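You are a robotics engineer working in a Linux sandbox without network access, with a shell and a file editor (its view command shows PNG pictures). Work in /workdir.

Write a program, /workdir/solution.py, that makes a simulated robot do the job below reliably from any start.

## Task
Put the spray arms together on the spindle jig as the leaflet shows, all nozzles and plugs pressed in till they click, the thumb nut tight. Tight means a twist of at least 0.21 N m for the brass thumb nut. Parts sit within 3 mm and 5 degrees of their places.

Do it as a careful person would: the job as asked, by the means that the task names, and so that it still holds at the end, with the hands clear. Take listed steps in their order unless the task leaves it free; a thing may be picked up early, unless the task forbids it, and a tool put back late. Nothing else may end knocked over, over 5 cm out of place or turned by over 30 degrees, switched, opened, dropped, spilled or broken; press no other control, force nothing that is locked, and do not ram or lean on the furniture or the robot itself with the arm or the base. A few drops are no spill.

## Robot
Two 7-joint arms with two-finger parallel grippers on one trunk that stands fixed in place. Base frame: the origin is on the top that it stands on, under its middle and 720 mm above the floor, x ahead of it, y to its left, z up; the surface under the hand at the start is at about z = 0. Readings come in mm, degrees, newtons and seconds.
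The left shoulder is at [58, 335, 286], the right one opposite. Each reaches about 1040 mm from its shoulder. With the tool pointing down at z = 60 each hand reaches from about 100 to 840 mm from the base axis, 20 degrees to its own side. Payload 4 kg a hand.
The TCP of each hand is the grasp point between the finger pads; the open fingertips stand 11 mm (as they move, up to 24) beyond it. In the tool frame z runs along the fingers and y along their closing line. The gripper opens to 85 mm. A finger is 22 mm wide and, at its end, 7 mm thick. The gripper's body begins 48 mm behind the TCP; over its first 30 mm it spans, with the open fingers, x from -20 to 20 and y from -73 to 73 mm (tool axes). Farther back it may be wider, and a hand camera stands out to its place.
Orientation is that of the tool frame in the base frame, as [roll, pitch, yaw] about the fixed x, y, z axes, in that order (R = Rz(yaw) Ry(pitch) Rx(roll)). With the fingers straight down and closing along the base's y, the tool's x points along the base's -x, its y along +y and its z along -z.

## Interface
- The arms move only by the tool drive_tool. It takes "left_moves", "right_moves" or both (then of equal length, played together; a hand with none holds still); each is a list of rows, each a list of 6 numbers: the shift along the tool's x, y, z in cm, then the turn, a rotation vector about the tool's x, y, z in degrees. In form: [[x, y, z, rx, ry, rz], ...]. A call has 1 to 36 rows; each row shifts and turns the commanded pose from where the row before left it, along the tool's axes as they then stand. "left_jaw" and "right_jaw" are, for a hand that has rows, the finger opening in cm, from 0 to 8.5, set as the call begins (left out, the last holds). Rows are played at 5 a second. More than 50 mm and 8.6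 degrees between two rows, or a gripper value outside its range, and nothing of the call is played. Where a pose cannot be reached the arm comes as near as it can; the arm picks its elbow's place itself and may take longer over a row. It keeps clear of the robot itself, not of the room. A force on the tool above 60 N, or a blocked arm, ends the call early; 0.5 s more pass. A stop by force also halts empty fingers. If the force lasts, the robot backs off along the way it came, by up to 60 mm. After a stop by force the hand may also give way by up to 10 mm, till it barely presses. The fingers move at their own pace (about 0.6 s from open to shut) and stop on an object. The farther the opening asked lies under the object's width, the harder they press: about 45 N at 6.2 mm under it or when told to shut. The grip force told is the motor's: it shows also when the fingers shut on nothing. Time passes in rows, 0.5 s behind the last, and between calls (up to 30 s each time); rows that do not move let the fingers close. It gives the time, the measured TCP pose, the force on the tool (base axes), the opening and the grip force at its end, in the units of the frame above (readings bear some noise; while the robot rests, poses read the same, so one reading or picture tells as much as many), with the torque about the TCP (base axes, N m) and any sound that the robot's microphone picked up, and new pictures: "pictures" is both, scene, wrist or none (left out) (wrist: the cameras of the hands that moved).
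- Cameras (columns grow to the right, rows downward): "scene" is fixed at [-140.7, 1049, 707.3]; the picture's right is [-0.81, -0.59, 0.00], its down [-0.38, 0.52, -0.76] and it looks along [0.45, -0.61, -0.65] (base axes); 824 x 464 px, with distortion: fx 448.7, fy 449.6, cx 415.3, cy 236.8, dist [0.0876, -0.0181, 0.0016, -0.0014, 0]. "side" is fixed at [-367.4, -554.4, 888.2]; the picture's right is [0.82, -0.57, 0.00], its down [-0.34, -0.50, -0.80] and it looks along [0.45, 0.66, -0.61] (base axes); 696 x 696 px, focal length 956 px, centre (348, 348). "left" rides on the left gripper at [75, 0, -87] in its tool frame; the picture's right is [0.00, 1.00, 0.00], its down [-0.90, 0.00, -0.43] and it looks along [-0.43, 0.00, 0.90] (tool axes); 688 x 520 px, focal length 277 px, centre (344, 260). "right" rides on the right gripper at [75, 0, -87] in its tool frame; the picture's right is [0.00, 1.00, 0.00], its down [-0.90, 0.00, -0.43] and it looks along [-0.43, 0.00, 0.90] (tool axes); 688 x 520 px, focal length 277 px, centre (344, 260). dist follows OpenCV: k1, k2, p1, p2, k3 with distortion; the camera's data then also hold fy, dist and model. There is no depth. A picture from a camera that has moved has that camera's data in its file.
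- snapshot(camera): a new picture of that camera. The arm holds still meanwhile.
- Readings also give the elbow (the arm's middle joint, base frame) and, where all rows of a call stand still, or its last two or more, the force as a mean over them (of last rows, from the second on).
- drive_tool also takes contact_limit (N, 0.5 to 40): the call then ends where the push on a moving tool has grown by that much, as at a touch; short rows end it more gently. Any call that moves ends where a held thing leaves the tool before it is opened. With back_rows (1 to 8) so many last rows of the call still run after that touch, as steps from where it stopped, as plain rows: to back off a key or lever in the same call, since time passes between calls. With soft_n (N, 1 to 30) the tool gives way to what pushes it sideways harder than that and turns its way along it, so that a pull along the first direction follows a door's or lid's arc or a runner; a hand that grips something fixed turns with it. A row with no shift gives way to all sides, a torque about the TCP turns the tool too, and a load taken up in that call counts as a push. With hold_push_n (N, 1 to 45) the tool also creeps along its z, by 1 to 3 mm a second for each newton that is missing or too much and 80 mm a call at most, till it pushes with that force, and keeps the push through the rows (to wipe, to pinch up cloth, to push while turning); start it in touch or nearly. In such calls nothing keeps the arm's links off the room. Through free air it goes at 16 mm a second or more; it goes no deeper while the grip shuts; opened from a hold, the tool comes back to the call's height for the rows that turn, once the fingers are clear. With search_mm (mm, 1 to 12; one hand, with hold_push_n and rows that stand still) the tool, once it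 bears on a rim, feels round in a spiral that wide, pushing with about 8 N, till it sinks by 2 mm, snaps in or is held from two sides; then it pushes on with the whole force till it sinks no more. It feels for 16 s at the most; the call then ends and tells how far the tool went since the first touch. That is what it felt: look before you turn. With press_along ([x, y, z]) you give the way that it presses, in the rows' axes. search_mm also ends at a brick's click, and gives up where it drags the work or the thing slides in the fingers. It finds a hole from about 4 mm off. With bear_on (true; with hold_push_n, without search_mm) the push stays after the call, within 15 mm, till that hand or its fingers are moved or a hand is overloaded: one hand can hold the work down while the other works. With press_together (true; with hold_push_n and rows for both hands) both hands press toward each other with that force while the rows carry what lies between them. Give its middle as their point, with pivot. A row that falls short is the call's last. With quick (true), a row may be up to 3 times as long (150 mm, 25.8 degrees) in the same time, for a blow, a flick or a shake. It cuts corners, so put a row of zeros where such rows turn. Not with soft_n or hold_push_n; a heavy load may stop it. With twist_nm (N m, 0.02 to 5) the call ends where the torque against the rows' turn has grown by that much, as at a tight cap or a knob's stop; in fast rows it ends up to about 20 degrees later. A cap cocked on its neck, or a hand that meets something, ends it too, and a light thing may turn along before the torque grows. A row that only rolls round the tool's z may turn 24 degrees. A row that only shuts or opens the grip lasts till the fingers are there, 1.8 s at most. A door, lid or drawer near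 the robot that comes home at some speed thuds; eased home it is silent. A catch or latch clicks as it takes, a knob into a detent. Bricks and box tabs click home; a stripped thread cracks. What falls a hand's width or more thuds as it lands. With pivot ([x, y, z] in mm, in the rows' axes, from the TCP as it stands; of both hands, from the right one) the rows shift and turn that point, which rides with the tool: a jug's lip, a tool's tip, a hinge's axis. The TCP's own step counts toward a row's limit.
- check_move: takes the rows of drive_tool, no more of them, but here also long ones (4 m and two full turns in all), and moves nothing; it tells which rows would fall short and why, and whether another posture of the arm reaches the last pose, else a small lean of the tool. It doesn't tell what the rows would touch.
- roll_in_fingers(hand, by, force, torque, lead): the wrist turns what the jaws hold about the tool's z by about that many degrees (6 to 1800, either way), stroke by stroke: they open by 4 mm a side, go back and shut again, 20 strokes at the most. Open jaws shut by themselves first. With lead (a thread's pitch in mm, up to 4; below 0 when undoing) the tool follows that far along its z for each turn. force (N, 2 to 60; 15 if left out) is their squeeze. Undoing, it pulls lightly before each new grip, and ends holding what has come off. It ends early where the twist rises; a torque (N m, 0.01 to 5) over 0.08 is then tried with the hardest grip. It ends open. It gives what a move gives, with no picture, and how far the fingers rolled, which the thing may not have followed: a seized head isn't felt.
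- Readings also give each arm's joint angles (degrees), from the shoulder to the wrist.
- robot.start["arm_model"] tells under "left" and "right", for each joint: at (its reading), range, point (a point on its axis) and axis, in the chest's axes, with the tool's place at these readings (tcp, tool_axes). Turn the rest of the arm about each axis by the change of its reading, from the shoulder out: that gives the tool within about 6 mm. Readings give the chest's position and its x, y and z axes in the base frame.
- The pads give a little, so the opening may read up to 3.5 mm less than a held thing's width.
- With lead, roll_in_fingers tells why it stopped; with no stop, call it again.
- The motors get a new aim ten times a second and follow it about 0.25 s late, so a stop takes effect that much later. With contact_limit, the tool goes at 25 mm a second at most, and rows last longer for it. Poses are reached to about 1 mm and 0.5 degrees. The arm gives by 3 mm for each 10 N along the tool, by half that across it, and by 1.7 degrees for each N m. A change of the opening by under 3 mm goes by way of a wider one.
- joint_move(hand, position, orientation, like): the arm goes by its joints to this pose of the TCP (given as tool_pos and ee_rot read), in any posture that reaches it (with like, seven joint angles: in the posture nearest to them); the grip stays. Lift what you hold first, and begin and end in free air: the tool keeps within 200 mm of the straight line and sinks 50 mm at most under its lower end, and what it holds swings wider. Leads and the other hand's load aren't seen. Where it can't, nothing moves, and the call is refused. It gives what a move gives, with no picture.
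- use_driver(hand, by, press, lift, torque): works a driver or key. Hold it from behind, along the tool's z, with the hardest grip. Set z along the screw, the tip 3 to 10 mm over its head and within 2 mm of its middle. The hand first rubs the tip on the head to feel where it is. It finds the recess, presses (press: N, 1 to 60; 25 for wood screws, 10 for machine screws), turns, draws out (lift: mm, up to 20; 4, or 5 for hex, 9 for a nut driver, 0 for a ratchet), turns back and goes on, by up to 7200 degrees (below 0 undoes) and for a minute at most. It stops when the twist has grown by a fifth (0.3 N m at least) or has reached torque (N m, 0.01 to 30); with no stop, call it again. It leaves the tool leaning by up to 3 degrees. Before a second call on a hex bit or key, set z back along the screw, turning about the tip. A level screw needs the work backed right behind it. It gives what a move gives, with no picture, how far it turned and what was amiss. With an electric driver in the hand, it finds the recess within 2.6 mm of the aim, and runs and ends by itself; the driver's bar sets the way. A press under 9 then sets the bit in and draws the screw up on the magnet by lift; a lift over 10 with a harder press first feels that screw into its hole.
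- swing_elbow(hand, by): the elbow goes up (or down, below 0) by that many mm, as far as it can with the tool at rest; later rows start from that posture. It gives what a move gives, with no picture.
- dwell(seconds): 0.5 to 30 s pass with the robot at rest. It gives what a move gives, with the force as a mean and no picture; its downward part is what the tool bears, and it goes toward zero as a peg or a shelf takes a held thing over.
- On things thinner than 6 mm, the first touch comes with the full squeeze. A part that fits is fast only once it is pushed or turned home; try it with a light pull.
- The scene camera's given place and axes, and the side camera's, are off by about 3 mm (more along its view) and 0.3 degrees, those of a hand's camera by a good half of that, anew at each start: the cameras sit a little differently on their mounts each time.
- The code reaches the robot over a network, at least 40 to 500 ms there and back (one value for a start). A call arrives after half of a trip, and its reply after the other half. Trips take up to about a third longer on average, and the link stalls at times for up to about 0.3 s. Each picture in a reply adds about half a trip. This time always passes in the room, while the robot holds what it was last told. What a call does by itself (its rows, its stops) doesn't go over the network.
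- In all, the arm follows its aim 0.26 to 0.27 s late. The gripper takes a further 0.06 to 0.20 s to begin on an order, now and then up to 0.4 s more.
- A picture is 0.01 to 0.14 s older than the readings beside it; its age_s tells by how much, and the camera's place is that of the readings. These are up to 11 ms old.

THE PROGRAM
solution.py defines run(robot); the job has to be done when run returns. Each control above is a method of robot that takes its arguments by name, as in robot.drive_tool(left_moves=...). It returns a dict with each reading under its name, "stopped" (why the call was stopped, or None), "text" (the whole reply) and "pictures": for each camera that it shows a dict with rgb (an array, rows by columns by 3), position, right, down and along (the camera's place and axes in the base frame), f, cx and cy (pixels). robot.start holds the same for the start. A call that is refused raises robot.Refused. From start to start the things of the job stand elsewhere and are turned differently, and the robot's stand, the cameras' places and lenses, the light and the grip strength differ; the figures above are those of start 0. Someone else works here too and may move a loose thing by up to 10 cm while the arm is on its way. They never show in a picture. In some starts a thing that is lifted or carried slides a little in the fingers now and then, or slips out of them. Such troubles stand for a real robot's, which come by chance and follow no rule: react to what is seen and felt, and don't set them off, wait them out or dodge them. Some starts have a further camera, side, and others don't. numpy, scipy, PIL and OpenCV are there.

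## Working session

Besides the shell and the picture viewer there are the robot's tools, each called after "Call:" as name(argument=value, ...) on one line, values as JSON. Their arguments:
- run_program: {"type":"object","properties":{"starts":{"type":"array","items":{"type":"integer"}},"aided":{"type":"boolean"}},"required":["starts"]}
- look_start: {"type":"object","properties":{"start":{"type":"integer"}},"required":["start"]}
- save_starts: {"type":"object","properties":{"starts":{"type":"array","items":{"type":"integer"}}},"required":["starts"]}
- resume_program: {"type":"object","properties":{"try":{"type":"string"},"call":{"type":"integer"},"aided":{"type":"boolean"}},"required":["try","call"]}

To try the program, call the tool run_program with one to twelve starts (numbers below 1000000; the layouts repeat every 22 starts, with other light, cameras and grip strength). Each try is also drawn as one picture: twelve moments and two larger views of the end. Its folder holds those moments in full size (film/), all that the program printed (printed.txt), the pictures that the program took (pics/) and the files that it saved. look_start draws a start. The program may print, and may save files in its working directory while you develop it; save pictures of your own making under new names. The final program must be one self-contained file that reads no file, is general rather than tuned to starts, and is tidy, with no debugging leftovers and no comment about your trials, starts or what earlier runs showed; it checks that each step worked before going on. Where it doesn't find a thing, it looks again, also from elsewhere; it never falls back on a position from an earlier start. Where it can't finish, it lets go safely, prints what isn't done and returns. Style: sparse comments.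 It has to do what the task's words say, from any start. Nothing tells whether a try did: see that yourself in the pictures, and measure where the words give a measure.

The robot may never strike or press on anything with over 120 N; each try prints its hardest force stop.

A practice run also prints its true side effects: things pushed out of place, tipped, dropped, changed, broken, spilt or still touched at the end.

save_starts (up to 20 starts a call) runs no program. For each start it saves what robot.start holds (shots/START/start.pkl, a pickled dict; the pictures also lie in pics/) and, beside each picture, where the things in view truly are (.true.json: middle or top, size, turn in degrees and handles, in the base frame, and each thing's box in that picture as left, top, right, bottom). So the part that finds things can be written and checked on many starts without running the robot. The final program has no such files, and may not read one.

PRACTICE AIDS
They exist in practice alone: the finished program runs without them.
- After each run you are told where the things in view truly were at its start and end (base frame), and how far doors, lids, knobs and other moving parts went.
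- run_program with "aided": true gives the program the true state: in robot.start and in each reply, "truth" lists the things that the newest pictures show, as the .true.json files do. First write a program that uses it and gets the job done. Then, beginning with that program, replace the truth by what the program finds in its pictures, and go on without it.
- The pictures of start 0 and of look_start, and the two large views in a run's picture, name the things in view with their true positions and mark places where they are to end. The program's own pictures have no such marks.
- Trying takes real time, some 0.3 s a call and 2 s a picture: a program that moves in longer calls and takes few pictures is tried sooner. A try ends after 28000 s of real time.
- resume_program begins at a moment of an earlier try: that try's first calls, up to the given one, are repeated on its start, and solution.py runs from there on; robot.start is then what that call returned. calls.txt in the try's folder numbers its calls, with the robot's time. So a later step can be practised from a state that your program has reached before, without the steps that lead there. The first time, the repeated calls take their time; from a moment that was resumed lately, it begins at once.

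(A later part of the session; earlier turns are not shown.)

Call:
run_program(starts=[1,3,7,8,9,12,13,16,17,21,19,10], aided=true)

```text
start 1: the program ran to its end; ended at 1409 s after 672 calls; force stops 0; side effects: none; picture: runs/035_start1/film.png
truly, at the start (base frame, mm): wash arm middle [334.0, 494.0, 9.0], turned -5.0 degrees; rinse arm middle [321.0, 45.0, 8.0], turned 11.0 degrees; bearing bush middle [471.0, 629.0, 6.0], turned 165.0 degrees; spacer sleeve middle [453.0, 570.0, 14.0], turned -18.0 degrees; thrust ring middle [171.0, -35.0, 5.0], turned -89.0 degrees; wash nozzle middle [263.0, 699.0, 12.0], turned -146.0 degrees; wash nozzle middle [179.0, 721.0, 12.0], turned -153.0 degrees; wash nozzle middle [496.0, 563.0, 12.0], turned -54.0 degrees; large end plug middle [144.0, 263.0, 12.0], turned -104.0 degrees; wash nozzle middle [399.0, 709.0, 12.0], turned 175.0 degrees; wash nozzle middle [178.0, 413.0, 12.0], turned -125.0 degrees; wash nozzle middle [185.0, 612.0, 12.0], turned 164.0 degrees; large end plug middle [326.0, 686.0, 12.0], turned 55.0 degrees; rinse nozzle middle [580.0, -111.0, 12.0], turned -39.0 degrees; small end plug middle [136.0, 182.0, 12.0], turned -16.0 degrees; small end plug middle [94.0, -26.0, 12.0], turned 166.0 degrees
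truly, at the end (base frame, mm): wash arm middle [345.0, 270.0, 41.0], turned -90.0 degrees; rinse arm middle [346.0, 270.0, 85.0], turned -180.0 degrees; bearing bush middle [345.0, 269.0, 26.0], turned 80.0 degrees; spacer sleeve middle [346.0, 270.0, 64.0], turned 171.0 degrees; thrust ring middle [345.0, 270.0, 97.0], turned -72.0 degrees; wash nozzle middle [345.0, 378.0, 53.0], turned 162.0 degrees; wash nozzle middle [346.0, 162.0, 53.0], turned -69.0 degrees; wash nozzle middle [346.0, 220.0, 53.0], turned -96.0 degrees; large end plug middle [346.0, 130.0, 53.0], turned -114.0 degrees; wash nozzle middle [346.0, 191.0, 53.0], turned 158.0 degrees; wash nozzle middle [345.0, 320.0, 53.0], turned -115.0 degrees; wash nozzle middle [345.0, 349.0, 53.0], turned 45.0 degrees; large end plug middle [345.0, 410.0, 53.0], turned -26.0 degrees; rinse nozzle middle [261.0, 269.0, 96.0], turned 62.0 degrees; small end plug middle [226.0, 269.0, 96.0], turned -14.0 degrees; small end plug middle [466.0, 270.0, 96.0], turned 40.0 degrees
the wash arm hangs askew in the fingers
the wash arm hangs askew in the fingers
the wash nozzle slipped out of the fingers
the wash nozzle slipped out of the fingers
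the large end plug slipped out of the fingers
the spacer sleeve slipped out of the fingers
the rinse arm slipped out of the fingers
the rinse nozzle slipped out of the fingers
the thumb nut slipped out of the fingers
The spray arms are assembled and the thumb nut is tight.

start 3: the program ran to its end; ended at 826 s after 423 calls; force stops 0; side effects: none; picture: runs/035_start3/film.png
truly, at the start (base frame, mm): wash arm middle [262.0, 580.0, 9.0], turned 5.0 degrees; rinse arm middle [356.0, 162.0, 8.0], turned 1.0 degrees; bearing bush middle [144.0, 680.0, 6.0], turned 46.0 degrees; spacer sleeve middle [505.0, 621.0, 14.0], turned -163.0 degrees; thrust ring middle [83.0, 91.0, 5.0], turned -162.0 degrees; wash nozzle middle [470.0, 677.0, 12.0], turned 59.0 degrees; wash nozzle middle [555.0, 688.0, 12.0], turned 128.0 degrees; wash nozzle middle [515.0, 723.0, 12.0], turned -21.0 degrees; large end plug middle [258.0, 805.0, 12.0], turned 178.0 degrees; wash nozzle middle [96.0, 684.0, 12.0], turned 13.0 degrees; wash nozzle middle [430.0, 649.0, 12.0], turned -92.0 degrees; wash nozzle middle [321.0, 815.0, 12.0], turned 0.0 degrees; large end plug middle [372.0, 837.0, 12.0], turned -33.0 degrees; rinse nozzle middle [162.0, 195.0, 12.0], turned -4.0 degrees; small end plug middle [160.0, 362.0, 12.0], turned -148.0 degrees; small end plug middle [501.0, 8.0, 12.0], turned -159.0 degrees
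truly, at the end (base frame, mm): wash arm middle [345.0, 371.0, 41.0], turned 90.0 degrees; rinse arm middle [395.0, 254.0, 52.0], turned -23.0 degrees; spacer sleeve middle [345.0, 370.0, 64.0], turned 180.0 degrees; thrust ring middle [83.0, 91.0, 5.0], turned -162.0 degrees; wash nozzle middle [344.0, 263.0, 53.0], turned 54.0 degrees; wash nozzle middle [345.0, 479.0, 53.0], turned 108.0 degrees; wash nozzle middle [345.0, 450.0, 53.0], turned -50.0 degrees; large end plug middle [344.0, 231.0, 53.0], turned 115.0 degrees; wash nozzle middle [345.0, 321.0, 53.0], turned -106.0 degrees; wash nozzle middle [344.0, 292.0, 53.0], turned -98.0 degrees; wash nozzle middle [345.0, 421.0, 53.0], turned -62.0 degrees; large end plug middle [345.0, 511.0, 53.0], turned -74.0 degrees; rinse nozzle middle [162.0, 195.0, 12.0], turned -4.0 degrees; small end plug middle [160.0, 362.0, 12.0], turned -148.0 degrees; small end plug middle [501.0, 8.0, 12.0], turned -159.0 degrees; rinse nozzle middle [405.0, 30.0, 12.0], turned 9.0 degrees
the bearing bush was not where it had been seen
the bearing bush slipped out of the fingers
the wash nozzle slipped out of the fingers
the spacer sleeve slipped out of the fingers
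the rinse arm was not where it had been seen
the rinse arm slipped out of the fingers
the rinse arm slipped out of the fingers
the rinse arm could not be gripped
there is no room to grip the rinse arm
there is no room to grip the rinse arm
there is no room to grip the rinse arm
there is no room to grip the rinse arm
there is no room to grip the rinse arm
there is no room to grip the rinse arm
there is no room to grip the rinse arm
there is no room to grip the rinse arm
Stopped: there is no room to grip the rinse arm.
Not done: fit 1 x rinse arm, fit 4 x rinse nozzle, fit 2 x small end plug, fit 1 x thrust ring, fit 1 x thumb nut, tighten the thumb nut.

start 7: the program ran to its end; ended at 1438 s after 645 calls; force stops 0; side effects: none; picture: runs/035_start7/film.png
truly, at the start (base frame, mm): wash arm middle [207.0, 506.0, 9.0], turned 177.0 degrees; rinse arm middle [331.0, 56.0, 8.0], turned 1.0 degrees; bearing bush middle [609.0, 632.0, 6.0], turned -177.0 degrees; spacer sleeve middle [470.0, 580.0, 14.0], turned -170.0 degrees; thrust ring middle [443.0, -19.0, 5.0], turned -77.0 degrees; wash nozzle middle [212.0, 717.0, 12.0], turned -142.0 degrees; wash nozzle middle [165.0, 587.0, 12.0], turned 55.0 degrees; wash nozzle middle [106.0, 383.0, 12.0], turned 3.0 degrees; large end plug middle [534.0, 572.0, 12.0], turned 69.0 degrees; wash nozzle middle [170.0, 270.0, 12.0], turned 49.0 degrees; wash nozzle middle [499.0, 642.0, 12.0], turned -66.0 degrees; wash nozzle middle [341.0, 705.0, 12.0], turned 153.0 degrees; large end plug middle [663.0, 510.0, 12.0], turned -74.0 degrees; rinse nozzle middle [137.0, 163.0, 12.0], turned -8.0 degrees; small end plug middle [53.0, -129.0, 12.0], turned 147.0 degrees; small end plug middle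 [135.0, 43.0, 12.0], turned -94.0 degrees
truly, at the end (base frame, mm): wash arm middle [345.0, 271.0, 41.0], turned 90.0 degrees; rinse arm middle [344.0, 270.0, 85.0], turned 0.0 degrees; bearing bush middle [345.0, 271.0, 26.0], turned 90.0 degrees; spacer sleeve middle [345.0, 270.0, 64.0], turned -127.0 degrees; thrust ring middle [344.0, 270.0, 97.0], turned -11.0 degrees; wash nozzle middle [345.0, 379.0, 53.0], turned 146.0 degrees; wash nozzle middle [345.0, 350.0, 53.0], turned -50.0 degrees; wash nozzle middle [346.0, 163.0, 53.0], turned 13.0 degrees; large end plug middle [345.0, 411.0, 53.0], turned 53.0 degrees; wash nozzle middle [345.0, 321.0, 53.0], turned 144.0 degrees; wash nozzle middle [345.0, 192.0, 53.0], turned -176.0 degrees; wash nozzle middle [345.0, 221.0, 53.0], turned 16.0 degrees; large end plug middle [346.0, 131.0, 53.0], turned 85.0 degrees; rinse nozzle middle [292.0, 269.0, 96.0], turned 35.0 degrees; small end plug middle [224.0, 269.0, 95.0], turned 129.0 degrees; small end plug middle [465.0, 270.0, 96.0], turned -89.0 degrees
the wash nozzle slipped out of the fingers
the large end plug slipped out of the fingers
the large end plug slipped out of the fingers
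the spacer sleeve slipped out of the fingers
the rinse arm slipped out of the fingers
the thrust ring was not where it had been seen
the rinse nozzle slipped out of the fingers
the thumb nut slipped out of the fingers
The spray arms are assembled and the thumb nut is tight.

start 8: the program ran to its end; ended at 1448 s after 736 calls; force stops 0; side effects: arm nut is still touched; picture: runs/035_start8/film.png
truly, at the start (base frame, mm): wash arm middle [295.0, 532.0, 9.0], turned 2.0 degrees; rinse arm middle [289.0, 96.0, 8.0], turned 6.0 degrees; bearing bush middle [408.0, 634.0, 6.0], turned 39.0 degrees; spacer sleeve middle [242.0, 749.0, 14.0], turned -45.0 degrees; thrust ring middle [54.0, 115.0, 5.0], turned -155.0 degrees; wash nozzle middle [127.0, 618.0, 12.0], turned -85.0 degrees; wash nozzle middle [452.0, 733.0, 12.0], turned 80.0 degrees; wash nozzle middle [506.0, 601.0, 12.0], turned 1.0 degrees; large end plug middle [36.0, 616.0, 12.0], turned -146.0 degrees; wash nozzle middle [329.0, 753.0, 12.0], turned 170.0 degrees; wash nozzle middle [129.0, 715.0, 12.0], turned -170.0 degrees; wash nozzle middle [372.0, 765.0, 12.0], turned 26.0 degrees; large end plug middle [193.0, 748.0, 12.0], turned -16.0 degrees; rinse nozzle middle [444.0, -9.0, 12.0], turned -102.0 degrees; small end plug middle [395.0, -29.0, 12.0], turned -27.0 degrees; small end plug middle [7.0, 225.0, 12.0], turned 167.0 degrees
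truly, at the end (base frame, mm): wash arm middle [295.0, 320.0, 41.0], turned -90.0 degrees; rinse arm middle [295.0, 320.0, 86.0], turned 0.0 degrees; bearing bush middle [295.0, 320.0, 26.0], turned -44.0 degrees; spacer sleeve middle [295.0, 319.0, 64.0], turned -119.0 degrees; thrust ring middle [294.0, 320.0, 98.0], turned -136.0 degrees; wash nozzle middle [295.0, 428.0, 53.0], turned -50.0 degrees; wash nozzle middle [295.0, 399.0, 53.0], turned -144.0 degrees; wash nozzle middle [295.0, 370.0, 53.0], turned 45.0 degrees; large end plug middle [295.0, 460.0, 53.0], turned -144.0 degrees; wash nozzle middle [296.0, 212.0, 53.0], turned 132.0 degrees; wash nozzle middle [295.0, 241.0, 53.0], turned -174.0 degrees; wash nozzle middle [295.0, 270.0, 53.0], turned 3.0 degrees; large end plug middle [296.0, 180.0, 53.0], turned -14.0 degrees; rinse nozzle middle [347.0, 320.0, 96.0], turned -74.0 degrees; small end plug middle [415.0, 319.0, 96.0], turned 5.0 degrees; small end plug middle [175.0, 321.0, 95.0], turned 95.0 degrees
the wash nozzle slipped out of the fingers
the wash nozzle slipped out of the fingers
the large end plug slipped out of the fingers
the large end plug was not where it had been seen
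the rinse arm slipped out of the fingers
the rinse nozzle slipped out of the fingers
the rinse nozzle slipped out of the fingers
the rinse nozzle was not where it had been seen
the small end plug was not where it had been seen
the small end plug slipped out of the fingers
the small end plug was not where it had been seen
the thumb nut slipped out of the fingers
there is no room to grip the thumb nut
there is no room to grip the thumb nut
there is no room to set the thumb nut
there is no room to set the thumb nut
there is no room to set the thumb nut
there is no room to set the thumb nut
there is no room to set the thumb nut
there is no room to set the thumb nut
there is no room to set the thumb nut
there is no room to set the thumb nut
Stopped: there is no room to set the thumb nut.
Stopped: there is no room to set the thumb nut.
Not done: fit 1 x thumb nut, tighten the thumb nut.

start 9: the program ran to its end; ended at 1399 s after 639 calls; force stops 0; side effects: none; picture: runs/035_start9/film.png
truly, at the start (base frame, mm): wash arm middle [251.0, 470.0, 9.0], turned 1.0 degrees; rinse arm middle [272.0, 52.0, 8.0], turned 2.0 degrees; bearing bush middle [570.0, 672.0, 6.0], turned -104.0 degrees; spacer sleeve middle [493.0, 559.0, 14.0], turned 22.0 degrees; thrust ring middle [530.0, -7.0, 5.0], turned 117.0 degrees; wash nozzle middle [373.0, 630.0, 12.0], turned -173.0 degrees; wash nozzle middle [26.0, 543.0, 12.0], turned -103.0 degrees; wash nozzle middle [396.0, 700.0, 12.0], turned -23.0 degrees; large end plug middle [265.0, 727.0, 12.0], turned 0.0 degrees; wash nozzle middle [121.0, 677.0, 12.0], turned 70.0 degrees; wash nozzle middle [370.0, 557.0, 12.0], turned 98.0 degrees; wash nozzle middle [29.0, 642.0, 12.0], turned -103.0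 degrees; large end plug middle [435.0, 546.0, 12.0], turned -50.0 degrees; rinse nozzle middle [472.0, 25.0, 12.0], turned -136.0 degrees; small end plug middle [377.0, -29.0, 12.0], turned 0.0 degrees; small end plug middle [450.0, -48.0, 12.0], turned -36.0 degrees
truly, at the end (base frame, mm): wash arm middle [295.0, 270.0, 41.0], turned -90.0 degrees; rinse arm middle [272.0, 52.0, 8.0], turned 2.0 degrees; bearing bush middle [295.0, 269.0, 26.0], turned 127.0 degrees; spacer sleeve middle [493.0, 559.0, 14.0], turned 22.0 degrees; thrust ring middle [530.0, -7.0, 5.0], turned 117.0 degrees; wash nozzle middle [295.0, 162.0, 53.0], turned 168.0 degrees; wash nozzle middle [295.0, 320.0, 53.0], turned -154.0 degrees; wash nozzle middle [296.0, 378.0, 53.0], turned -20.0 degrees; large end plug middle [265.0, 727.0, 12.0], turned 0.0 degrees; wash nozzle middle [295.0, 220.0, 53.0], turned 65.0 degrees; wash nozzle middle [295.0, 191.0, 53.0], turned 32.0 degrees; wash nozzle middle [282.0, 903.0, -312.0], turned -175.0 degrees; large end plug middle [435.0, 546.0, 12.0], turned -50.0 degrees; rinse nozzle middle [472.0, 25.0, 12.0], turned -136.0 degrees; small end plug middle [377.0, -29.0, 12.0], turned 0.0 degrees; small end plug middle [450.0, -48.0, 12.0], turned -36.0 degrees
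the wash nozzle slipped out of the fingers
the wash nozzle could not be gripped
the wash nozzle was not found
the wash nozzle was not found
the wash nozzle was not found
the wash nozzle was not found
the wash nozzle was not found
the wash nozzle was not found
the wash nozzle was not found
the wash nozzle was not found
Stopped: the wash nozzle was not found.
Not done: fit 1 x wash nozzle, fit 2 x large end plug, fit 1 x spacer sleeve, fit 1 x rinse arm, fit 4 x rinse nozzle, fit 2 x small end plug, fit 1 x thrust ring, fit 1 x thumb nut, tighten the thumb nut.

start 12: the program ran to its end; ended at 1677 s after 670 calls; force stops 0; side effects: none; picture: runs/035_start12/film.png
truly, at the start (base frame, mm): wash arm middle [339.0, 608.0, 9.0], turned -4.0 degrees; rinse arm middle [319.0, 169.0, 8.0], turned 3.0 degrees; bearing bush middle [593.0, 630.0, 6.0], turned -12.0 degrees; spacer sleeve middle [540.0, 640.0, 14.0], turned -55.0 degrees; thrust ring middle [582.0, 30.0, 5.0], turned -39.0 degrees; wash nozzle middle [231.0, 808.0, 12.0], turned 106.0 degrees; wash nozzle middle [345.0, 807.0, 12.0], turned -73.0 degrees; wash nozzle middle [67.0, 677.0, 12.0], turned 132.0 degrees; large end plug middle [414.0, 823.0, 12.0], turned -16.0 degrees; wash nozzle middle [126.0, 679.0, 12.0], turned -135.0 degrees; wash nozzle middle [622.0, 728.0, 12.0], turned 114.0 degrees; wash nozzle middle [123.0, 453.0, 12.0], turned 115.0 degrees; large end plug middle [426.0, 764.0, 12.0], turned -22.0 degrees; rinse nozzle middle [420.0, 113.0, 12.0], turned 88.0 degrees; small end plug middle [491.0, 75.0, 12.0], turned -26.0 degrees; small end plug middle [168.0, 66.0, 12.0], turned 135.0 degrees
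truly, at the end (base frame, mm): wash arm middle [345.0, 370.0, 41.0], turned 90.0 degrees; rinse arm middle [346.0, 370.0, 85.0], turned 0.0 degrees; bearing bush middle [345.0, 370.0, 26.0], turned -95.0 degrees; spacer sleeve middle [345.0, 370.0, 64.0], turned -41.0 degrees; thrust ring middle [346.0, 370.0, 97.0], turned 59.0 degrees; wash nozzle middle [346.0, 420.0, 53.0], turned 41.0 degrees; wash nozzle middle [346.0, 449.0, 53.0], turned -110.0 degrees; wash nozzle middle [345.0, 320.0, 53.0], turned 127.0 degrees; large end plug middle [346.0, 510.0, 53.0], turned -9.0 degrees; wash nozzle middle [345.0, 291.0, 53.0], turned 123.0 degrees; wash nozzle middle [346.0, 478.0, 53.0], turned 135.0 degrees; wash nozzle middle [345.0, 262.0, 53.0], turned 15.0 degrees; large end plug middle [345.0, 230.0, 53.0], turned 60.0 degrees; rinse nozzle middle [398.0, 370.0, 95.0], turned 113.0 degrees; small end plug middle [226.0, 369.0, 96.0], turned 11.0 degrees; small end plug middle [466.0, 370.0, 96.0], turned -157.0 degrees
the wash nozzle slipped out of the fingers
the large end plug slipped out of the fingers
the rinse arm slipped out of the fingers
the rinse nozzle was not where it had been seen
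the rinse nozzle slipped out of the fingers
the rinse nozzle was not where it had been seen
there is no room to grip the rinse nozzle
there is no room to grip the rinse nozzle
the rinse nozzle could not be gripped
the rinse nozzle was not where it had been seen
there is no room to grip the rinse nozzle
The spray arms are assembled and the thumb nut is tight.

start 13: the program ran to its end; ended at 819 s after 334 calls; force stops 0; side effects: none; picture: runs/035_start13/film.png
truly, at the start (base frame, mm): wash arm middle [341.0, 500.0, 9.0], turned -7.0 degrees; rinse arm middle [351.0, 66.0, 8.0], turned -1.0 degrees; bearing bush middle [552.0, 670.0, 6.0], turned -21.0 degrees; spacer sleeve middle [383.0, 724.0, 14.0], turned -151.0 degrees; thrust ring middle [412.0, -61.0, 5.0], turned -66.0 degrees; wash nozzle middle [255.0, 694.0, 12.0], turned -49.0 degrees; wash nozzle middle [137.0, 247.0, 12.0], turned 68.0 degrees; wash nozzle middle [137.0, 345.0, 12.0], turned -101.0 degrees; large end plug middle [141.0, 722.0, 12.0], turned -64.0 degrees; wash nozzle middle [150.0, 670.0, 12.0], turned -1.0 degrees; wash nozzle middle [249.0, 744.0, 12.0], turned -85.0 degrees; wash nozzle middle [536.0, 524.0, 12.0], turned 177.0 degrees; large end plug middle [439.0, 659.0, 12.0], turned 115.0 degrees; rinse nozzle middle [165.0, 149.0, 12.0], turned 107.0 degrees; small end plug middle [126.0, 68.0, 12.0], turned -87.0 degrees; small end plug middle [175.0, 210.0, 12.0], turned 94.0 degrees
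truly, at the end (base frame, mm): wash arm middle [346.0, 271.0, 41.0], turned -90.0 degrees; rinse arm middle [351.0, 66.0, 8.0], turned -1.0 degrees; bearing bush middle [345.0, 270.0, 26.0], turned -132.0 degrees; spacer sleeve middle [383.0, 724.0, 14.0], turned -151.0 degrees; thrust ring middle [412.0, -61.0, 5.0], turned -66.0 degrees; wash nozzle middle [345.0, 379.0, 53.0], turned -87.0 degrees; wash nozzle middle [314.0, 249.0, 19.0], turned -75.0 degrees; wash nozzle middle [346.0, 321.0, 53.0], turned -61.0 degrees; large end plug middle [141.0, 722.0, 12.0], turned -64.0 degrees; wash nozzle middle [345.0, 350.0, 53.0], turned -69.0 degrees; wash nozzle middle [346.0, 221.0, 53.0], turned -150.0 degrees; wash nozzle middle [346.0, 192.0, 53.0], turned 167.0 degrees; large end plug middle [439.0, 659.0, 12.0], turned 115.0 degrees; rinse nozzle middle [165.0, 149.0, 12.0], turned 107.0 degrees; small end plug middle [126.0, 68.0, 12.0], turned -87.0 degrees; small end plug middle [175.0, 210.0, 12.0], turned 94.0 degrees
the wash nozzle slipped out of the fingers
there is no room to grip the wash nozzle
there is no room to grip the wash nozzle
there is no room to grip the wash nozzle
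there is no room to grip the wash nozzle
there is no room to grip the wash nozzle
there is no room to grip the wash nozzle
there is no room to grip the wash nozzle
there is no room to grip the wash nozzle
Stopped: there is no room to grip the wash nozzle.
Not done: fit 1 x wash nozzle, fit 2 x large end plug, fit 1 x spacer sleeve, fit 1 x rinse arm, fit 4 x rinse nozzle, fit 2 x small end plug, fit 1 x thrust ring, fit 1 x thumb nut, tighten the thumb nut.

start 16: the program ran to its end; ended at 1271 s after 605 calls; force stops 0; side effects: none; picture: runs/035_start16/film.png
truly, at the start (base frame, mm): wash arm middle [350.0, 592.0, 9.0], turned -2.0 degrees; rinse arm middle [353.0, 155.0, 8.0], turned 5.0 degrees; bearing bush middle [448.0, 732.0, 6.0], turned 135.0 degrees; spacer sleeve middle [438.0, 661.0, 14.0], turned 103.0 degrees; thrust ring middle [477.0, 81.0, 5.0], turned 87.0 degrees; wash nozzle middle [482.0, 680.0, 12.0], turned 12.0 degrees; wash nozzle middle [499.0, 812.0, 12.0], turned -110.0 degrees; wash nozzle middle [402.0, 826.0, 12.0], turned -92.0 degrees; large end plug middle [117.0, 748.0, 12.0], turned -133.0 degrees; wash nozzle middle [567.0, 697.0, 12.0], turned 48.0 degrees; wash nozzle middle [351.0, 835.0, 12.0], turned 98.0 degrees; wash nozzle middle [87.0, 510.0, 12.0], turned -11.0 degrees; large end plug middle [153.0, 624.0, 12.0], turned -140.0 degrees; rinse nozzle middle [171.0, 303.0, 12.0], turned -120.0 degrees; small end plug middle [160.0, 13.0, 12.0], turned -4.0 degrees; small end plug middle [139.0, 355.0, 12.0], turned 179.0 degrees
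truly, at the end (base frame, mm): wash arm middle [345.0, 370.0, 41.0], turned 90.0 degrees; rinse arm middle [345.0, 370.0, 85.0], turned 180.0 degrees; bearing bush middle [345.0, 370.0, 26.0], turned 27.0 degrees; spacer sleeve middle [345.0, 371.0, 64.0], turned 132.0 degrees; thrust ring middle [345.0, 370.0, 97.0], turned 99.0 degrees; wash nozzle middle [345.0, 291.0, 53.0], turned -29.0 degrees; wash nozzle middle [346.0, 449.0, 53.0], turned -173.0 degrees; wash nozzle middle [344.0, 262.0, 53.0], turned -117.0 degrees; large end plug middle [346.0, 510.0, 53.0], turned 129.0 degrees; wash nozzle middle [345.0, 420.0, 53.0], turned 95.0 degrees; wash nozzle middle [346.0, 478.0, 53.0], turned 96.0 degrees; wash nozzle middle [345.0, 320.0, 53.0], turned -104.0 degrees; large end plug middle [344.0, 229.0, 53.0], turned 171.0 degrees; rinse nozzle middle [260.0, 371.0, 96.0], turned -115.0 degrees; small end plug middle [465.0, 369.0, 96.0], turned 85.0 degrees; small end plug middle [225.0, 371.0, 96.0], turned -106.0 degrees
the spacer sleeve was not where it had been seen
the wash nozzle slipped out of the fingers
the large end plug slipped out of the fingers
the spacer sleeve slipped out of the fingers
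the rinse arm slipped out of the fingers
the small end plug slipped out of the fingers
the thrust ring slipped out of the fingers
The spray arms are assembled and the thumb nut is tight.

start 17: the program ran to its end; ended at 1460 s after 677 calls; force stops 0; side effects: none; picture: runs/035_start17/film.png
truly, at the start (base frame, mm): wash arm middle [350.0, 592.0, 9.0], turned -2.0 degrees; rinse arm middle [348.0, 140.0, 8.0], turned -4.0 degrees; bearing bush middle [455.0, 725.0, 6.0], turned -134.0 degrees; spacer sleeve middle [150.0, 562.0, 14.0], turned -79.0 degrees; thrust ring middle [450.0, 21.0, 5.0], turned 112.0 degrees; wash nozzle middle [350.0, 825.0, 12.0], turned 89.0 degrees; wash nozzle middle [87.0, 576.0, 12.0], turned -106.0 degrees; wash nozzle middle [475.0, 788.0, 12.0], turned -167.0 degrees; large end plug middle [83.0, 755.0, 12.0], turned -45.0 degrees; wash nozzle middle [583.0, 672.0, 12.0], turned 84.0 degrees; wash nozzle middle [301.0, 786.0, 12.0], turned 37.0 degrees; wash nozzle middle [234.0, 802.0, 12.0], turned -41.0 degrees; large end plug middle [176.0, 456.0, 12.0], turned 91.0 degrees; rinse nozzle middle [134.0, 154.0, 12.0], turned 166.0 degrees; small end plug middle [173.0, 314.0, 12.0], turned 143.0 degrees; small end plug middle [92.0, 35.0, 12.0], turned 69.0 degrees
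truly, at the end (base frame, mm): wash arm middle [345.0, 370.0, 41.0], turned 90.0 degrees; rinse arm middle [344.0, 370.0, 85.0], turned 0.0 degrees; bearing bush middle [345.0, 370.0, 26.0], turned 119.0 degrees; spacer sleeve middle [345.0, 370.0, 64.0], turned -123.0 degrees; thrust ring middle [345.0, 370.0, 97.0], turned 116.0 degrees; wash nozzle middle [345.0, 420.0, 53.0], turned 46.0 degrees; wash nozzle middle [345.0, 320.0, 53.0], turned -161.0 degrees; wash nozzle middle [345.0, 449.0, 53.0], turned -163.0 degrees; large end plug middle [346.0, 230.0, 53.0], turned -147.0 degrees; wash nozzle middle [345.0, 478.0, 53.0], turned -47.0 degrees; wash nozzle middle [345.0, 262.0, 53.0], turned 30.0 degrees; wash nozzle middle [345.0, 291.0, 53.0], turned -97.0 degrees; large end plug middle [345.0, 510.0, 53.0], turned -101.0 degrees; rinse nozzle middle [259.0, 370.0, 96.0], turned -138.0 degrees; small end plug middle [224.0, 370.0, 96.0], turned 158.0 degrees; small end plug middle [464.0, 370.0, 96.0], turned -52.0 degrees
the wash nozzle slipped out of the fingers
the wash nozzle slipped out of the fingers
there is no room to grip the wash nozzle
there is no room to grip the wash nozzle
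there is no room to grip the wash nozzle
the wash nozzle slipped out of the fingers
the wash nozzle was not where it had been seen
the large end plug slipped out of the fingers
the rinse arm slipped out of the fingers
the rinse nozzle slipped out of the fingers
the rinse nozzle slipped out of the fingers
the small end plug slipped out of the fingers
the thumb nut slipped out of the fingers
The spray arms are assembled and the thumb nut is tight.

start 21: the program ran to its end; ended at 1478 s after 674 calls; force stops 0; side effects: none; picture: runs/035_start21/film.png
truly, at the start (base frame, mm): wash arm middle [288.0, 542.0, 9.0], turned -1.0 degrees; rinse arm middle [275.0, 85.0, 8.0], turned -2.0 degrees; bearing bush middle [384.0, 644.0, 6.0], turned 65.0 degrees; spacer sleeve middle [467.0, 771.0, 14.0], turned 104.0 degrees; thrust ring middle [492.0, 63.0, 5.0], turned -70.0 degrees; wash nozzle middle [-18.0, 427.0, 12.0], turned 110.0 degrees; wash nozzle middle [98.0, 581.0, 12.0], turned 100.0 degrees; wash nozzle middle [279.0, 761.0, 12.0], turned 70.0 degrees; large end plug middle [389.0, 749.0, 12.0], turned -28.0 degrees; wash nozzle middle [247.0, 706.0, 16.0], turned 0.0 degrees; wash nozzle middle [101.0, 510.0, 12.0], turned -106.0 degrees; wash nozzle middle [603.0, 698.0, 12.0], turned -164.0 degrees; large end plug middle [531.0, 646.0, 12.0], turned 25.0 degrees; rinse nozzle middle [131.0, 228.0, 12.0], turned -69.0 degrees; small end plug middle [78.0, 247.0, 12.0], turned -29.0 degrees; small end plug middle [-26.0, 138.0, 12.0], turned 142.0 degrees
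truly, at the end (base frame, mm): wash arm middle [295.0, 319.0, 41.0], turned -90.0 degrees; rinse arm middle [296.0, 320.0, 85.0], turned 0.0 degrees; bearing bush middle [295.0, 320.0, 26.0], turned -10.0 degrees; spacer sleeve middle [294.0, 320.0, 64.0], turned 166.0 degrees; thrust ring middle [295.0, 320.0, 97.0], turned -17.0 degrees; wash nozzle middle [295.0, 369.0, 53.0], turned 56.0 degrees; wash nozzle middle [295.0, 398.0, 53.0], turned 128.0 degrees; wash nozzle middle [295.0, 427.0, 53.0], turned 105.0 degrees; large end plug middle [294.0, 459.0, 53.0], turned -73.0 degrees; wash nozzle middle [296.0, 240.0, 53.0], turned -145.0 degrees; wash nozzle middle [295.0, 269.0, 53.0], turned -169.0 degrees; wash nozzle middle [296.0, 211.0, 53.0], turned -155.0 degrees; large end plug middle [296.0, 179.0, 53.0], turned 19.0 degrees; rinse nozzle middle [348.0, 320.0, 96.0], turned -86.0 degrees; small end plug middle [175.0, 320.0, 96.0], turned -23.0 degrees; small end plug middle [416.0, 319.0, 95.0], turned -174.0 degrees
the wash nozzle slipped out of the fingers
the spacer sleeve slipped out of the fingers
the rinse arm slipped out of the fingers
the small end plug was not where it had been seen
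the small end plug slipped out of the fingers
the thrust ring slipped out of the fingers
the thumb nut slipped out of the fingers
The spray arms are assembled and the thumb nut is tight.

start 19: the program ran to its end; ended at 1442 s after 681 calls; force stops 0; side effects: none; picture: runs/035_start19/film.png
truly, at the start (base frame, mm): wash arm middle [258.0, 561.0, 9.0], turned -1.0 degrees; rinse arm middle [350.0, 102.0, 8.0], turned 2.0 degrees; bearing bush middle [654.0, 710.0, 6.0], turned 69.0 degrees; spacer sleeve middle [472.0, 764.0, 14.0], turned 80.0 degrees; thrust ring middle [75.0, 74.0, 5.0], turned -108.0 degrees; wash nozzle middle [181.0, 717.0, 12.0], turned 16.0 degrees; wash nozzle middle [428.0, 765.0, 12.0], turned 109.0 degrees; wash nozzle middle [155.0, 644.0, 12.0], turned -142.0 degrees; large end plug middle [541.0, 651.0, 12.0], turned 107.0 degrees; wash nozzle middle [481.0, 683.0, 12.0], turned 83.0 degrees; wash nozzle middle [230.0, 766.0, 12.0], turned 64.0 degrees; wash nozzle middle [608.0, 571.0, 12.0], turned -15.0 degrees; large end plug middle [486.0, 581.0, 12.0], turned -157.0 degrees; rinse nozzle middle [108.0, 250.0, 12.0], turned 75.0 degrees; small end plug middle [468.0, -23.0, 12.0], turned 1.0 degrees; small end plug middle [76.0, 180.0, 12.0], turned 40.0 degrees
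truly, at the end (base frame, mm): wash arm middle [345.0, 321.0, 41.0], turned -90.0 degrees; rinse arm middle [344.0, 320.0, 85.0], turned -180.0 degrees; bearing bush middle [345.0, 320.0, 26.0], turned -31.0 degrees; spacer sleeve middle [344.0, 320.0, 64.0], turned 91.0 degrees; thrust ring middle [344.0, 320.0, 97.0], turned -97.0 degrees; wash nozzle middle [344.0, 212.0, 53.0], turned -138.0 degrees; wash nozzle middle [345.0, 400.0, 53.0], turned 122.0 degrees; wash nozzle middle [345.0, 429.0, 53.0], turned -128.0 degrees; large end plug middle [344.0, 181.0, 53.0], turned 1.0 degrees; wash nozzle middle [344.0, 271.0, 53.0], turned 31.0 degrees; wash nozzle middle [345.0, 371.0, 53.0], turned 29.0 degrees; wash nozzle middle [344.0, 242.0, 53.0], turned -82.0 degrees; large end plug middle [345.0, 460.0, 53.0], turned 169.0 degrees; rinse nozzle middle [259.0, 319.0, 96.0], turned 70.0 degrees; small end plug middle [224.0, 319.0, 95.0], turned -27.0 degrees; small end plug middle [464.0, 321.0, 96.0], turned 53.0 degrees
the wash nozzle slipped out of the fingers
the wash nozzle slipped out of the fingers
the wash nozzle was not where it had been seen
the large end plug was not where it had been seen
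the spacer sleeve slipped out of the fingers
the rinse arm slipped out of the fingers
the small end plug was not where it had been seen
the rinse nozzle slipped out of the fingers
the rinse nozzle slipped out of the fingers
the small end plug was not where it had been seen
the small end plug slipped out of the fingers
the thrust ring slipped out of the fingers
the thumb nut slipped out of the fingers
The spray arms are assembled and the thumb nut is tight.

start 10: the program ran to its end; ended at 1322 s after 559 calls; force stops 0; side effects: none; picture: runs/035_start10/film.png
truly, at the start (base frame, mm): wash arm middle [350.0, 592.0, 9.0], turned 1.0 degrees; rinse arm middle [350.0, 152.0, 8.0], turned 2.0 degrees; bearing bush middle [616.0, 728.0, 6.0], turned 103.0 degrees; spacer sleeve middle [77.0, 676.0, 14.0], turned 27.0 degrees; thrust ring middle [615.0, 68.0, 5.0], turned 9.0 degrees; wash nozzle middle [465.0, 681.0, 12.0], turned -1.0 degrees; wash nozzle middle [152.0, 487.0, 12.0], turned 150.0 degrees; wash nozzle middle [178.0, 821.0, 12.0], turned -152.0 degrees; large end plug middle [51.0, 600.0, 12.0], turned 123.0 degrees; wash nozzle middle [546.0, 649.0, 12.0], turned 133.0 degrees; wash nozzle middle [532.0, 824.0, 12.0], turned -143.0 degrees; wash nozzle middle [104.0, 566.0, 12.0], turned 16.0 degrees; large end plug middle [377.0, 784.0, 12.0], turned -120.0 degrees; rinse nozzle middle [263.0, 107.0, 12.0], turned -177.0 degrees; small end plug middle [126.0, 76.0, 12.0], turned 159.0 degrees; small end plug middle [171.0, 138.0, 12.0], turned -74.0 degrees
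truly, at the end (base frame, mm): wash arm middle [345.0, 370.0, 41.0], turned 90.0 degrees; rinse arm middle [345.0, 370.0, 85.0], turned 0.0 degrees; bearing bush middle [345.0, 371.0, 26.0], turned 4.0 degrees; spacer sleeve middle [345.0, 370.0, 64.0], turned -137.0 degrees; thrust ring middle [345.0, 370.0, 97.0], turned 99.0 degrees; wash nozzle middle [345.0, 420.0, 53.0], turned -66.0 degrees; wash nozzle middle [345.0, 320.0, 53.0], turned 77.0 degrees; wash nozzle middle [345.0, 262.0, 53.0], turned 162.0 degrees; large end plug middle [345.0, 230.0, 53.0], turned -32.0 degrees; wash nozzle middle [346.0, 478.0, 53.0], turned 130.0 degrees; wash nozzle middle [346.0, 449.0, 53.0], turned -167.0 degrees; wash nozzle middle [345.0, 291.0, 53.0], turned 21.0 degrees; large end plug middle [346.0, 510.0, 53.0], turned -172.0 degrees; rinse nozzle middle [397.0, 370.0, 96.0], turned -87.0 degrees; small end plug middle [225.0, 371.0, 95.0], turned -177.0 degrees; small end plug middle [465.0, 369.0, 96.0], turned -67.0 degrees
the wash nozzle slipped out of the fingers
the wash nozzle was not where it had been seen
the large end plug slipped out of the fingers
the rinse arm slipped out of the fingers
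the small end plug slipped out of the fingers
the small end plug was not where it had been seen
the thumb nut slipped out of the fingers
The spray arms are assembled and the thumb nut is tight.
```

```bash
cd /workdir; grep -h "in hand" runs/035_start*/log.txt runs/034*/log.txt runs/032_start*/log.txt | awk '{printf "%s ", $3}'; echo; echo "=== 1"; grep -n "in hand\|TROUBLE\|^put wash arm\|^plan wash arm" runs/035_start1/log.txt | head -14 | cut -c1-150; echo "=== 8"; awk '/FORCED DROP thumb/{f=1} f' runs/035_start8/log.txt | grep -v "look\|jig again\|inspect" | cut -c1-175 | grep -v "^  [0-9.]* drive moves=[0-9]* t_jaw=8.5" | head -42
```

```text
0.22 0.2 0.75 0.77 0.74 0.66 0.73 0.79 0.77 0.8 0.84 0.83 0.68 0.73 0.85 0.86 0.8 0.86 0.67 0.84 0.82 0.75 0.92 0.85 0.82 0.81 0.82 0.73 0.8 0.83 0.83 0.73 0.83 0.86 0.7 0.75 0.73 0.77 0.8 0.75 
=== 1
81:plan wash arm [333.85 494.27  -0.  ] room 7.0 [339.95 493.68  26.68 174.48  40.     0.  ] stance 1 
93:put wash arm [345.12 269.92  32.  ] room 7.0 [345.11 264.39  58.72  89.87  40.    -0.  ]
96:   in hand 0.22 [-1.05  0.5   2.83] -0.2 3.3 False
97:TROUBLE the wash arm hangs askew in the fingers
98:put wash arm [106.03 670.46  -0.  ] room 7.0 [106.03 675.99  26.72 -90.    40.     0.  ]
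124:plan wash arm [106.03 670.46  -0.  ] room 7.0 [106.03 670.46  24.68 -90.    -0.     0.  ] stance 1 relay
139:put wash arm [106.03 670.46  -0.  ] room 7.0 [105.9  670.68  25.1  -60.    -0.     0.  ]
145:plan wash arm [106.03 670.46  -0.  ] room 7.0 [102.97 675.77  26.68 -60.    40.     0.  ] stance 1 
158:put wash arm [345.12 269.92  32.  ] room 7.0 [345.13 275.87  59.13 -90.13  40.     0.  ]
164:   in hand 0.2 [ 0.58  0.23 -2.04] -7.2 19.8 False
165:TROUBLE the wash arm hangs askew in the fingers
166:put wash arm [106.03 670.46  -0.  ] room 7.0 [103.05 675.62  27.13 -60.    40.     0.  ]
187:plan wash arm [106.03 670.46  -0.  ] room 7.0 [106.03 670.46  24.68 120.    -0.     0.  ] stance 1 relay
199:put wash arm [106.03 670.46  -0.  ] room 7.0 [106.03 669.72  24.   -90.    -0.     0.  ]
=== 8
FORCED DROP thumb nut 0.91 [312.9 262.3 148.4 167.   -0.   -0.2]
  1360.9 drive moves=3 t_jaw=3.6 -> [ 294.4  320.2  162.9 -170.1    0.1    0.2] F [ 0.1 -1.2  0.7] gap 35.7 J3 9   
  1362.2 drive moves=2 t_jaw=2.0 -> [ 294.4  319.8  162.8 -170.1    0.1    0.1] F [ 0.4  0.3 -0.3] gap 19.7 J3 9   
TROUBLE the thumb nut slipped out of the fingers
  1363.5 drive moves=2 t_jaw=4.1 -> [ 294.4  319.8  162.8 -170.1    0.1    0.1] F [ 0.4  0.5 -0.2] gap 40.8 J3 9   
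  1364.9 drive moves=4 -> [ 294.8  321.8  210.9 -170.2   -0.     0.1] F [ 0.3 -0.3 -0.7] gap 40.8 J3 8   
found thumb nut [297.3 282.7  66. ] 0.63 0
drag thumb nut [297.12 291.68  66.  ] 0 None
found thumb nut [296.2 298.5  50. ] 0.64 1
TROUBLE there is no room to grip the thumb nut
drag thumb nut [296.17 298.46  59.  ] 1 None
found thumb nut [297. 283.  66.] 0.63 0
TROUBLE there is no room to grip the thumb nut
plan thumb nut [297.   282.96  66.  ] room 2.9 [296.98 281.84  77.17  89.04  30.     0.  ] stance 0 relay
  1436.0 drive moves=10 t_jaw=4.220000000000001 -> [307.9 310.4 169.4 156.7  27.5   0.1] F [0.2 0.1 0.4] gap 42.4 J3 4   
  1438.7 drive moves=10 t_jaw=4.220000000000001 -> [296.4 280.5 122.1  89.1  30.2  -0.2] F [ 0.1 -0.2  0.4] gap 42.4 J3 -10   
   confirm thumb nut [ 0.36 -0.47] [0.64 0.64]
  1440.4 drive moves=3 -> [297.3 282.7  99.4  90.4  29.9   0.2] F [ 0.2 -0.4 -0.5] gap 42.4 J3 -8   
   confirm thumb nut [-0.03  0.  ] [0.64 0.64]
  1443.1 drive moves=4 limit=4 -> [297.8 280.7  83.7  89.3  29.8   0.1] F [ 0.2  0.5 -0.2] gap 42.4 J3 -8   
  1444.3 drive moves=3 limit=4 -> [298.3 281.9  75.8  90.   30.3  -0.2] F [-0.4  0.3  0.8] gap 42.4 J3 -5   
  1446.0 drive moves=2 t_jaw=1.92 -> [298.3 281.9  76.   90.   30.3  -0.3] F [0.8 0.4 0.7] gap 31.5 J3 -6   
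   held [-0.08  1.01 -1.3 ]
  1447.4 drive moves=4 -> [295.9 281.4 121.9  89.3  29.9   0.2] F [ 1.  -0.7 -1.2] gap 31.5 J3 -8   
TROUBLE there is no room to set the thumb nut
TROUBLE there is no room to set the thumb nut
TROUBLE there is no room to set the thumb nut
TROUBLE there is no room to set the thumb nut
TROUBLE there is no room to set the thumb nut
TROUBLE there is no room to set the thumb nut
TROUBLE there is no room to set the thumb nut
TROUBLE there is no room to set the thumb nut
```

```bash
cd /workdir; echo "=== 9"; awk '/FORCED DROP/{f=1} f' runs/035_start9/log.txt | grep -v "look\|jig again\|inspect" | cut -c1-175 | grep -v "^  [0-9.]* drive moves=[0-9]* t_jaw=8.5" | awk '/could not be gripped/{n=NR} {a[NR]=$0} END{for(i=n-16;i<=n+4;i++)print a[i]}'; grep "DROP\|TRUTH" runs/035_start9/log.txt | head -5 | cut -c1-150; echo "=== 13"; grep "DROP\|TRUTH\|^drag\|found wash" runs/035_start13/log.txt | tail -14 | cut -c1-170; echo "=== 3";  grep "DROP rinse\|TRUTH rinse\|^plan rinse arm\|found rinse arm\|TROUBLE.*rinse" runs/035_start3/log.txt | head -16 | cut -c1-150
```

```text
=== 9
found small end plug [378.4 -29.7  -0. ] 0.84 1
found rinse nozzle [121.5 -86.6  -0. ] 0.83 1
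found small end plug [451.3 -48.   -0. ] 0.8 1
found thumb nut [ 343.8 -102.6    0. ] 0.78 1
found rinse nozzle [-19.4 154.5   0. ] 0.71 1
found rinse nozzle [57.1 92.7 -0. ] 0.67 1
found rinse nozzle [472.9  25.   -0. ] 0.62 1
found wash nozzle [284.4 329.   74. ] 0.58 -1
plan wash nozzle [284.44 328.96  74.  ] room 2.6 [284.45 347.26  76.9  -90.06  45.     0.  ] stance -1 relay
  435.5 drive moves=15 t_jaw=2.7 -> [283.7 346.1 122.9 -90.2  45.    0.2] F [-0.6 -0.5  0.5] gap 26.9 J3 26   
  436.9 drive moves=3 -> [283.7 346.8 102.4 -90.1  45.1   0.1] F [ 0.3 -1.5 -0.2] gap 26.9 J3 25   
  438.6 drive moves=5 limit=4 -> [283.8 349.   81.1 -90.1  45.1   0.1] F [ 0.3 -0.4  0. ] gap 26.9 J3 24   
  439.6 drive moves=2 limit=4 -> [283.9 347.1  77.2 -90.2  45.1   0.1] F [-0.7  0.1  0. ] gap 26.9 J3 23   
  440.8 drive moves=2 t_jaw=0.4 -> [283.9 347.1  77.2 -90.2  45.1   0.1] F [-0.6  0.1  1.1] gap 4.0 J3 23   
  442.2 drive moves=2 t_jaw=2.7 -> [283.9 347.1  77.1 -90.2  45.1   0.1] F [-0.4  0.3 -0.1] gap 27.0 J3 23   
  443.2 drive moves=2 -> [284.2 347.5 122.2 -89.6  44.8  -0.3] F [-0.1 -0.1  0.6] gap 27.0 J3 26   
TROUBLE the wash nozzle could not be gripped
  481.3 joint like=[-40.20682098245005, 24.06694776374916, 0.0, 80.4573462815645, -0.23953559493905985, 75.31362299551974, -79.9331267720126] ition=[424.9, 636.8, 281.9] ation
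  501.4 joint like=[43.60134680200557, 21.954014150934754, 0.0, 103.36576111136539, -16.567923695260873, 88.32464211343063, -23.008724126793414] ition=[180.0, 93.9, 247.4] ati
found rinse arm [272.7  50.8  -0. ] 0.91 1
found tray [252.2 604.5  -0. ] 0.81 1
FORCED DROP wash nozzle 0.78 [ 255.   701.7  190.1 -151.1   -0.2   -0.5]
   TRUTH wash nozzle [([282.0, 903.0, -312.0], 90)]
=== 13
found wash nozzle [295.7 245.   18. ] 0.77 0
drag wash nozzle [304.89 252.71  18.  ] 0 (array([308.33, 255.61,  50.09, 180.  ,   0.  ,   0.  ]), array([-18.87, -40.85,   0.  ,   0.  ,   0.  ,   0.  ]))
   TRUTH wash nozzle [([312.0, 249.0, 19.0], 90)]
found wash nozzle [320.4 259.5  18. ] 0.48 0
drag wash nozzle [312.2  250.75  18.  ] 0 (array([309.14, 250.88,  51.86, 270.  , -15.  ,   0.  ]), array([-30.62, -32.98,   0.  ,   0.  ,   0.  ,   0.  ]))
   TRUTH wash nozzle [([312.0, 250.0, 19.0], 90)]
found wash nozzle [301.3 245.7  18. ] 0.83 0
drag wash nozzle [312.23 250.7   18.  ] 0 (array([312.83, 245.74,  51.64, 180.  ,  15.  , -30.  ]), array([-29.01, -34.41,   0.  ,   0.  ,   0.  ,   0.  ]))
found wash nozzle [301.1 245.5  18. ] 0.82 0
drag wash nozzle [311.99 250.49  18.  ] 0 (array([312.59, 245.52,  51.64,   0.  , -15.  ,  30.  ]), array([-31.79, -14.64,   0.  ,   0.  ,   0.  ,   0.  ]))
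found wash nozzle [330.6 258.2  18. ] 0.72 0
drag wash nozzle [319.57 253.54  18.  ] 0 (array([311.94, 244.94,  51.64, 180.  ,  15.  , -30.  ]), array([-30.18, -33.37,   0.  ,   0.  ,   0.  ,   0.  ]))
   TRUTH wash nozzle [([314.0, 249.0, 19.0], 90)]
found wash nozzle [333.9 252.4  18. ] 0.83 0
=== 3
found rinse arm [356.7 161.9  -0. ] 0.83 1
plan rinse arm [356.71 161.93  -0.  ] room 7.0 [ 363.54  161.99   27.52 -179.51   40.      0.  ] stance 1 
found rinse arm [356.3 161.6  -0. ] 0.76 1
TROUBLE the rinse arm was not where it had been seen
plan rinse arm [356.29 161.6   -0.  ] room 7.0 [ 310.29  161.03   26.97 -179.28    0.      0.  ] stance 1 
TROUBLE the rinse arm slipped out of the fingers
found rinse arm [358.1 161.2  -0. ] 0.85 1
plan rinse arm [358.08 161.23  -0.  ] room 7.0 [ 312.16  158.53   26.97 -176.64   -0.     -0.  ] stance 1 
FORCED DROP rinse arm 0.96 [ 327.2  248.4  154.2 -177.9    0.2    0.2]
TROUBLE the rinse arm slipped out of the fingers
   TRUTH rinse arm [([394.0, 254.0, 53.0], 136)]
found rinse arm [397.3 257.7  58.5] 0.69 -1
plan rinse arm [397.33 257.71  58.45] room 7.0 [398.78 251.73  70.45 155.98  17.42  -0.  ] stance -1 relay
TROUBLE the rinse arm could not be gripped
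   TRUTH rinse arm [([395.0, 254.0, 52.0], 132)]
found rinse arm [398.8 257.8  56.9] 0.61 -1
```

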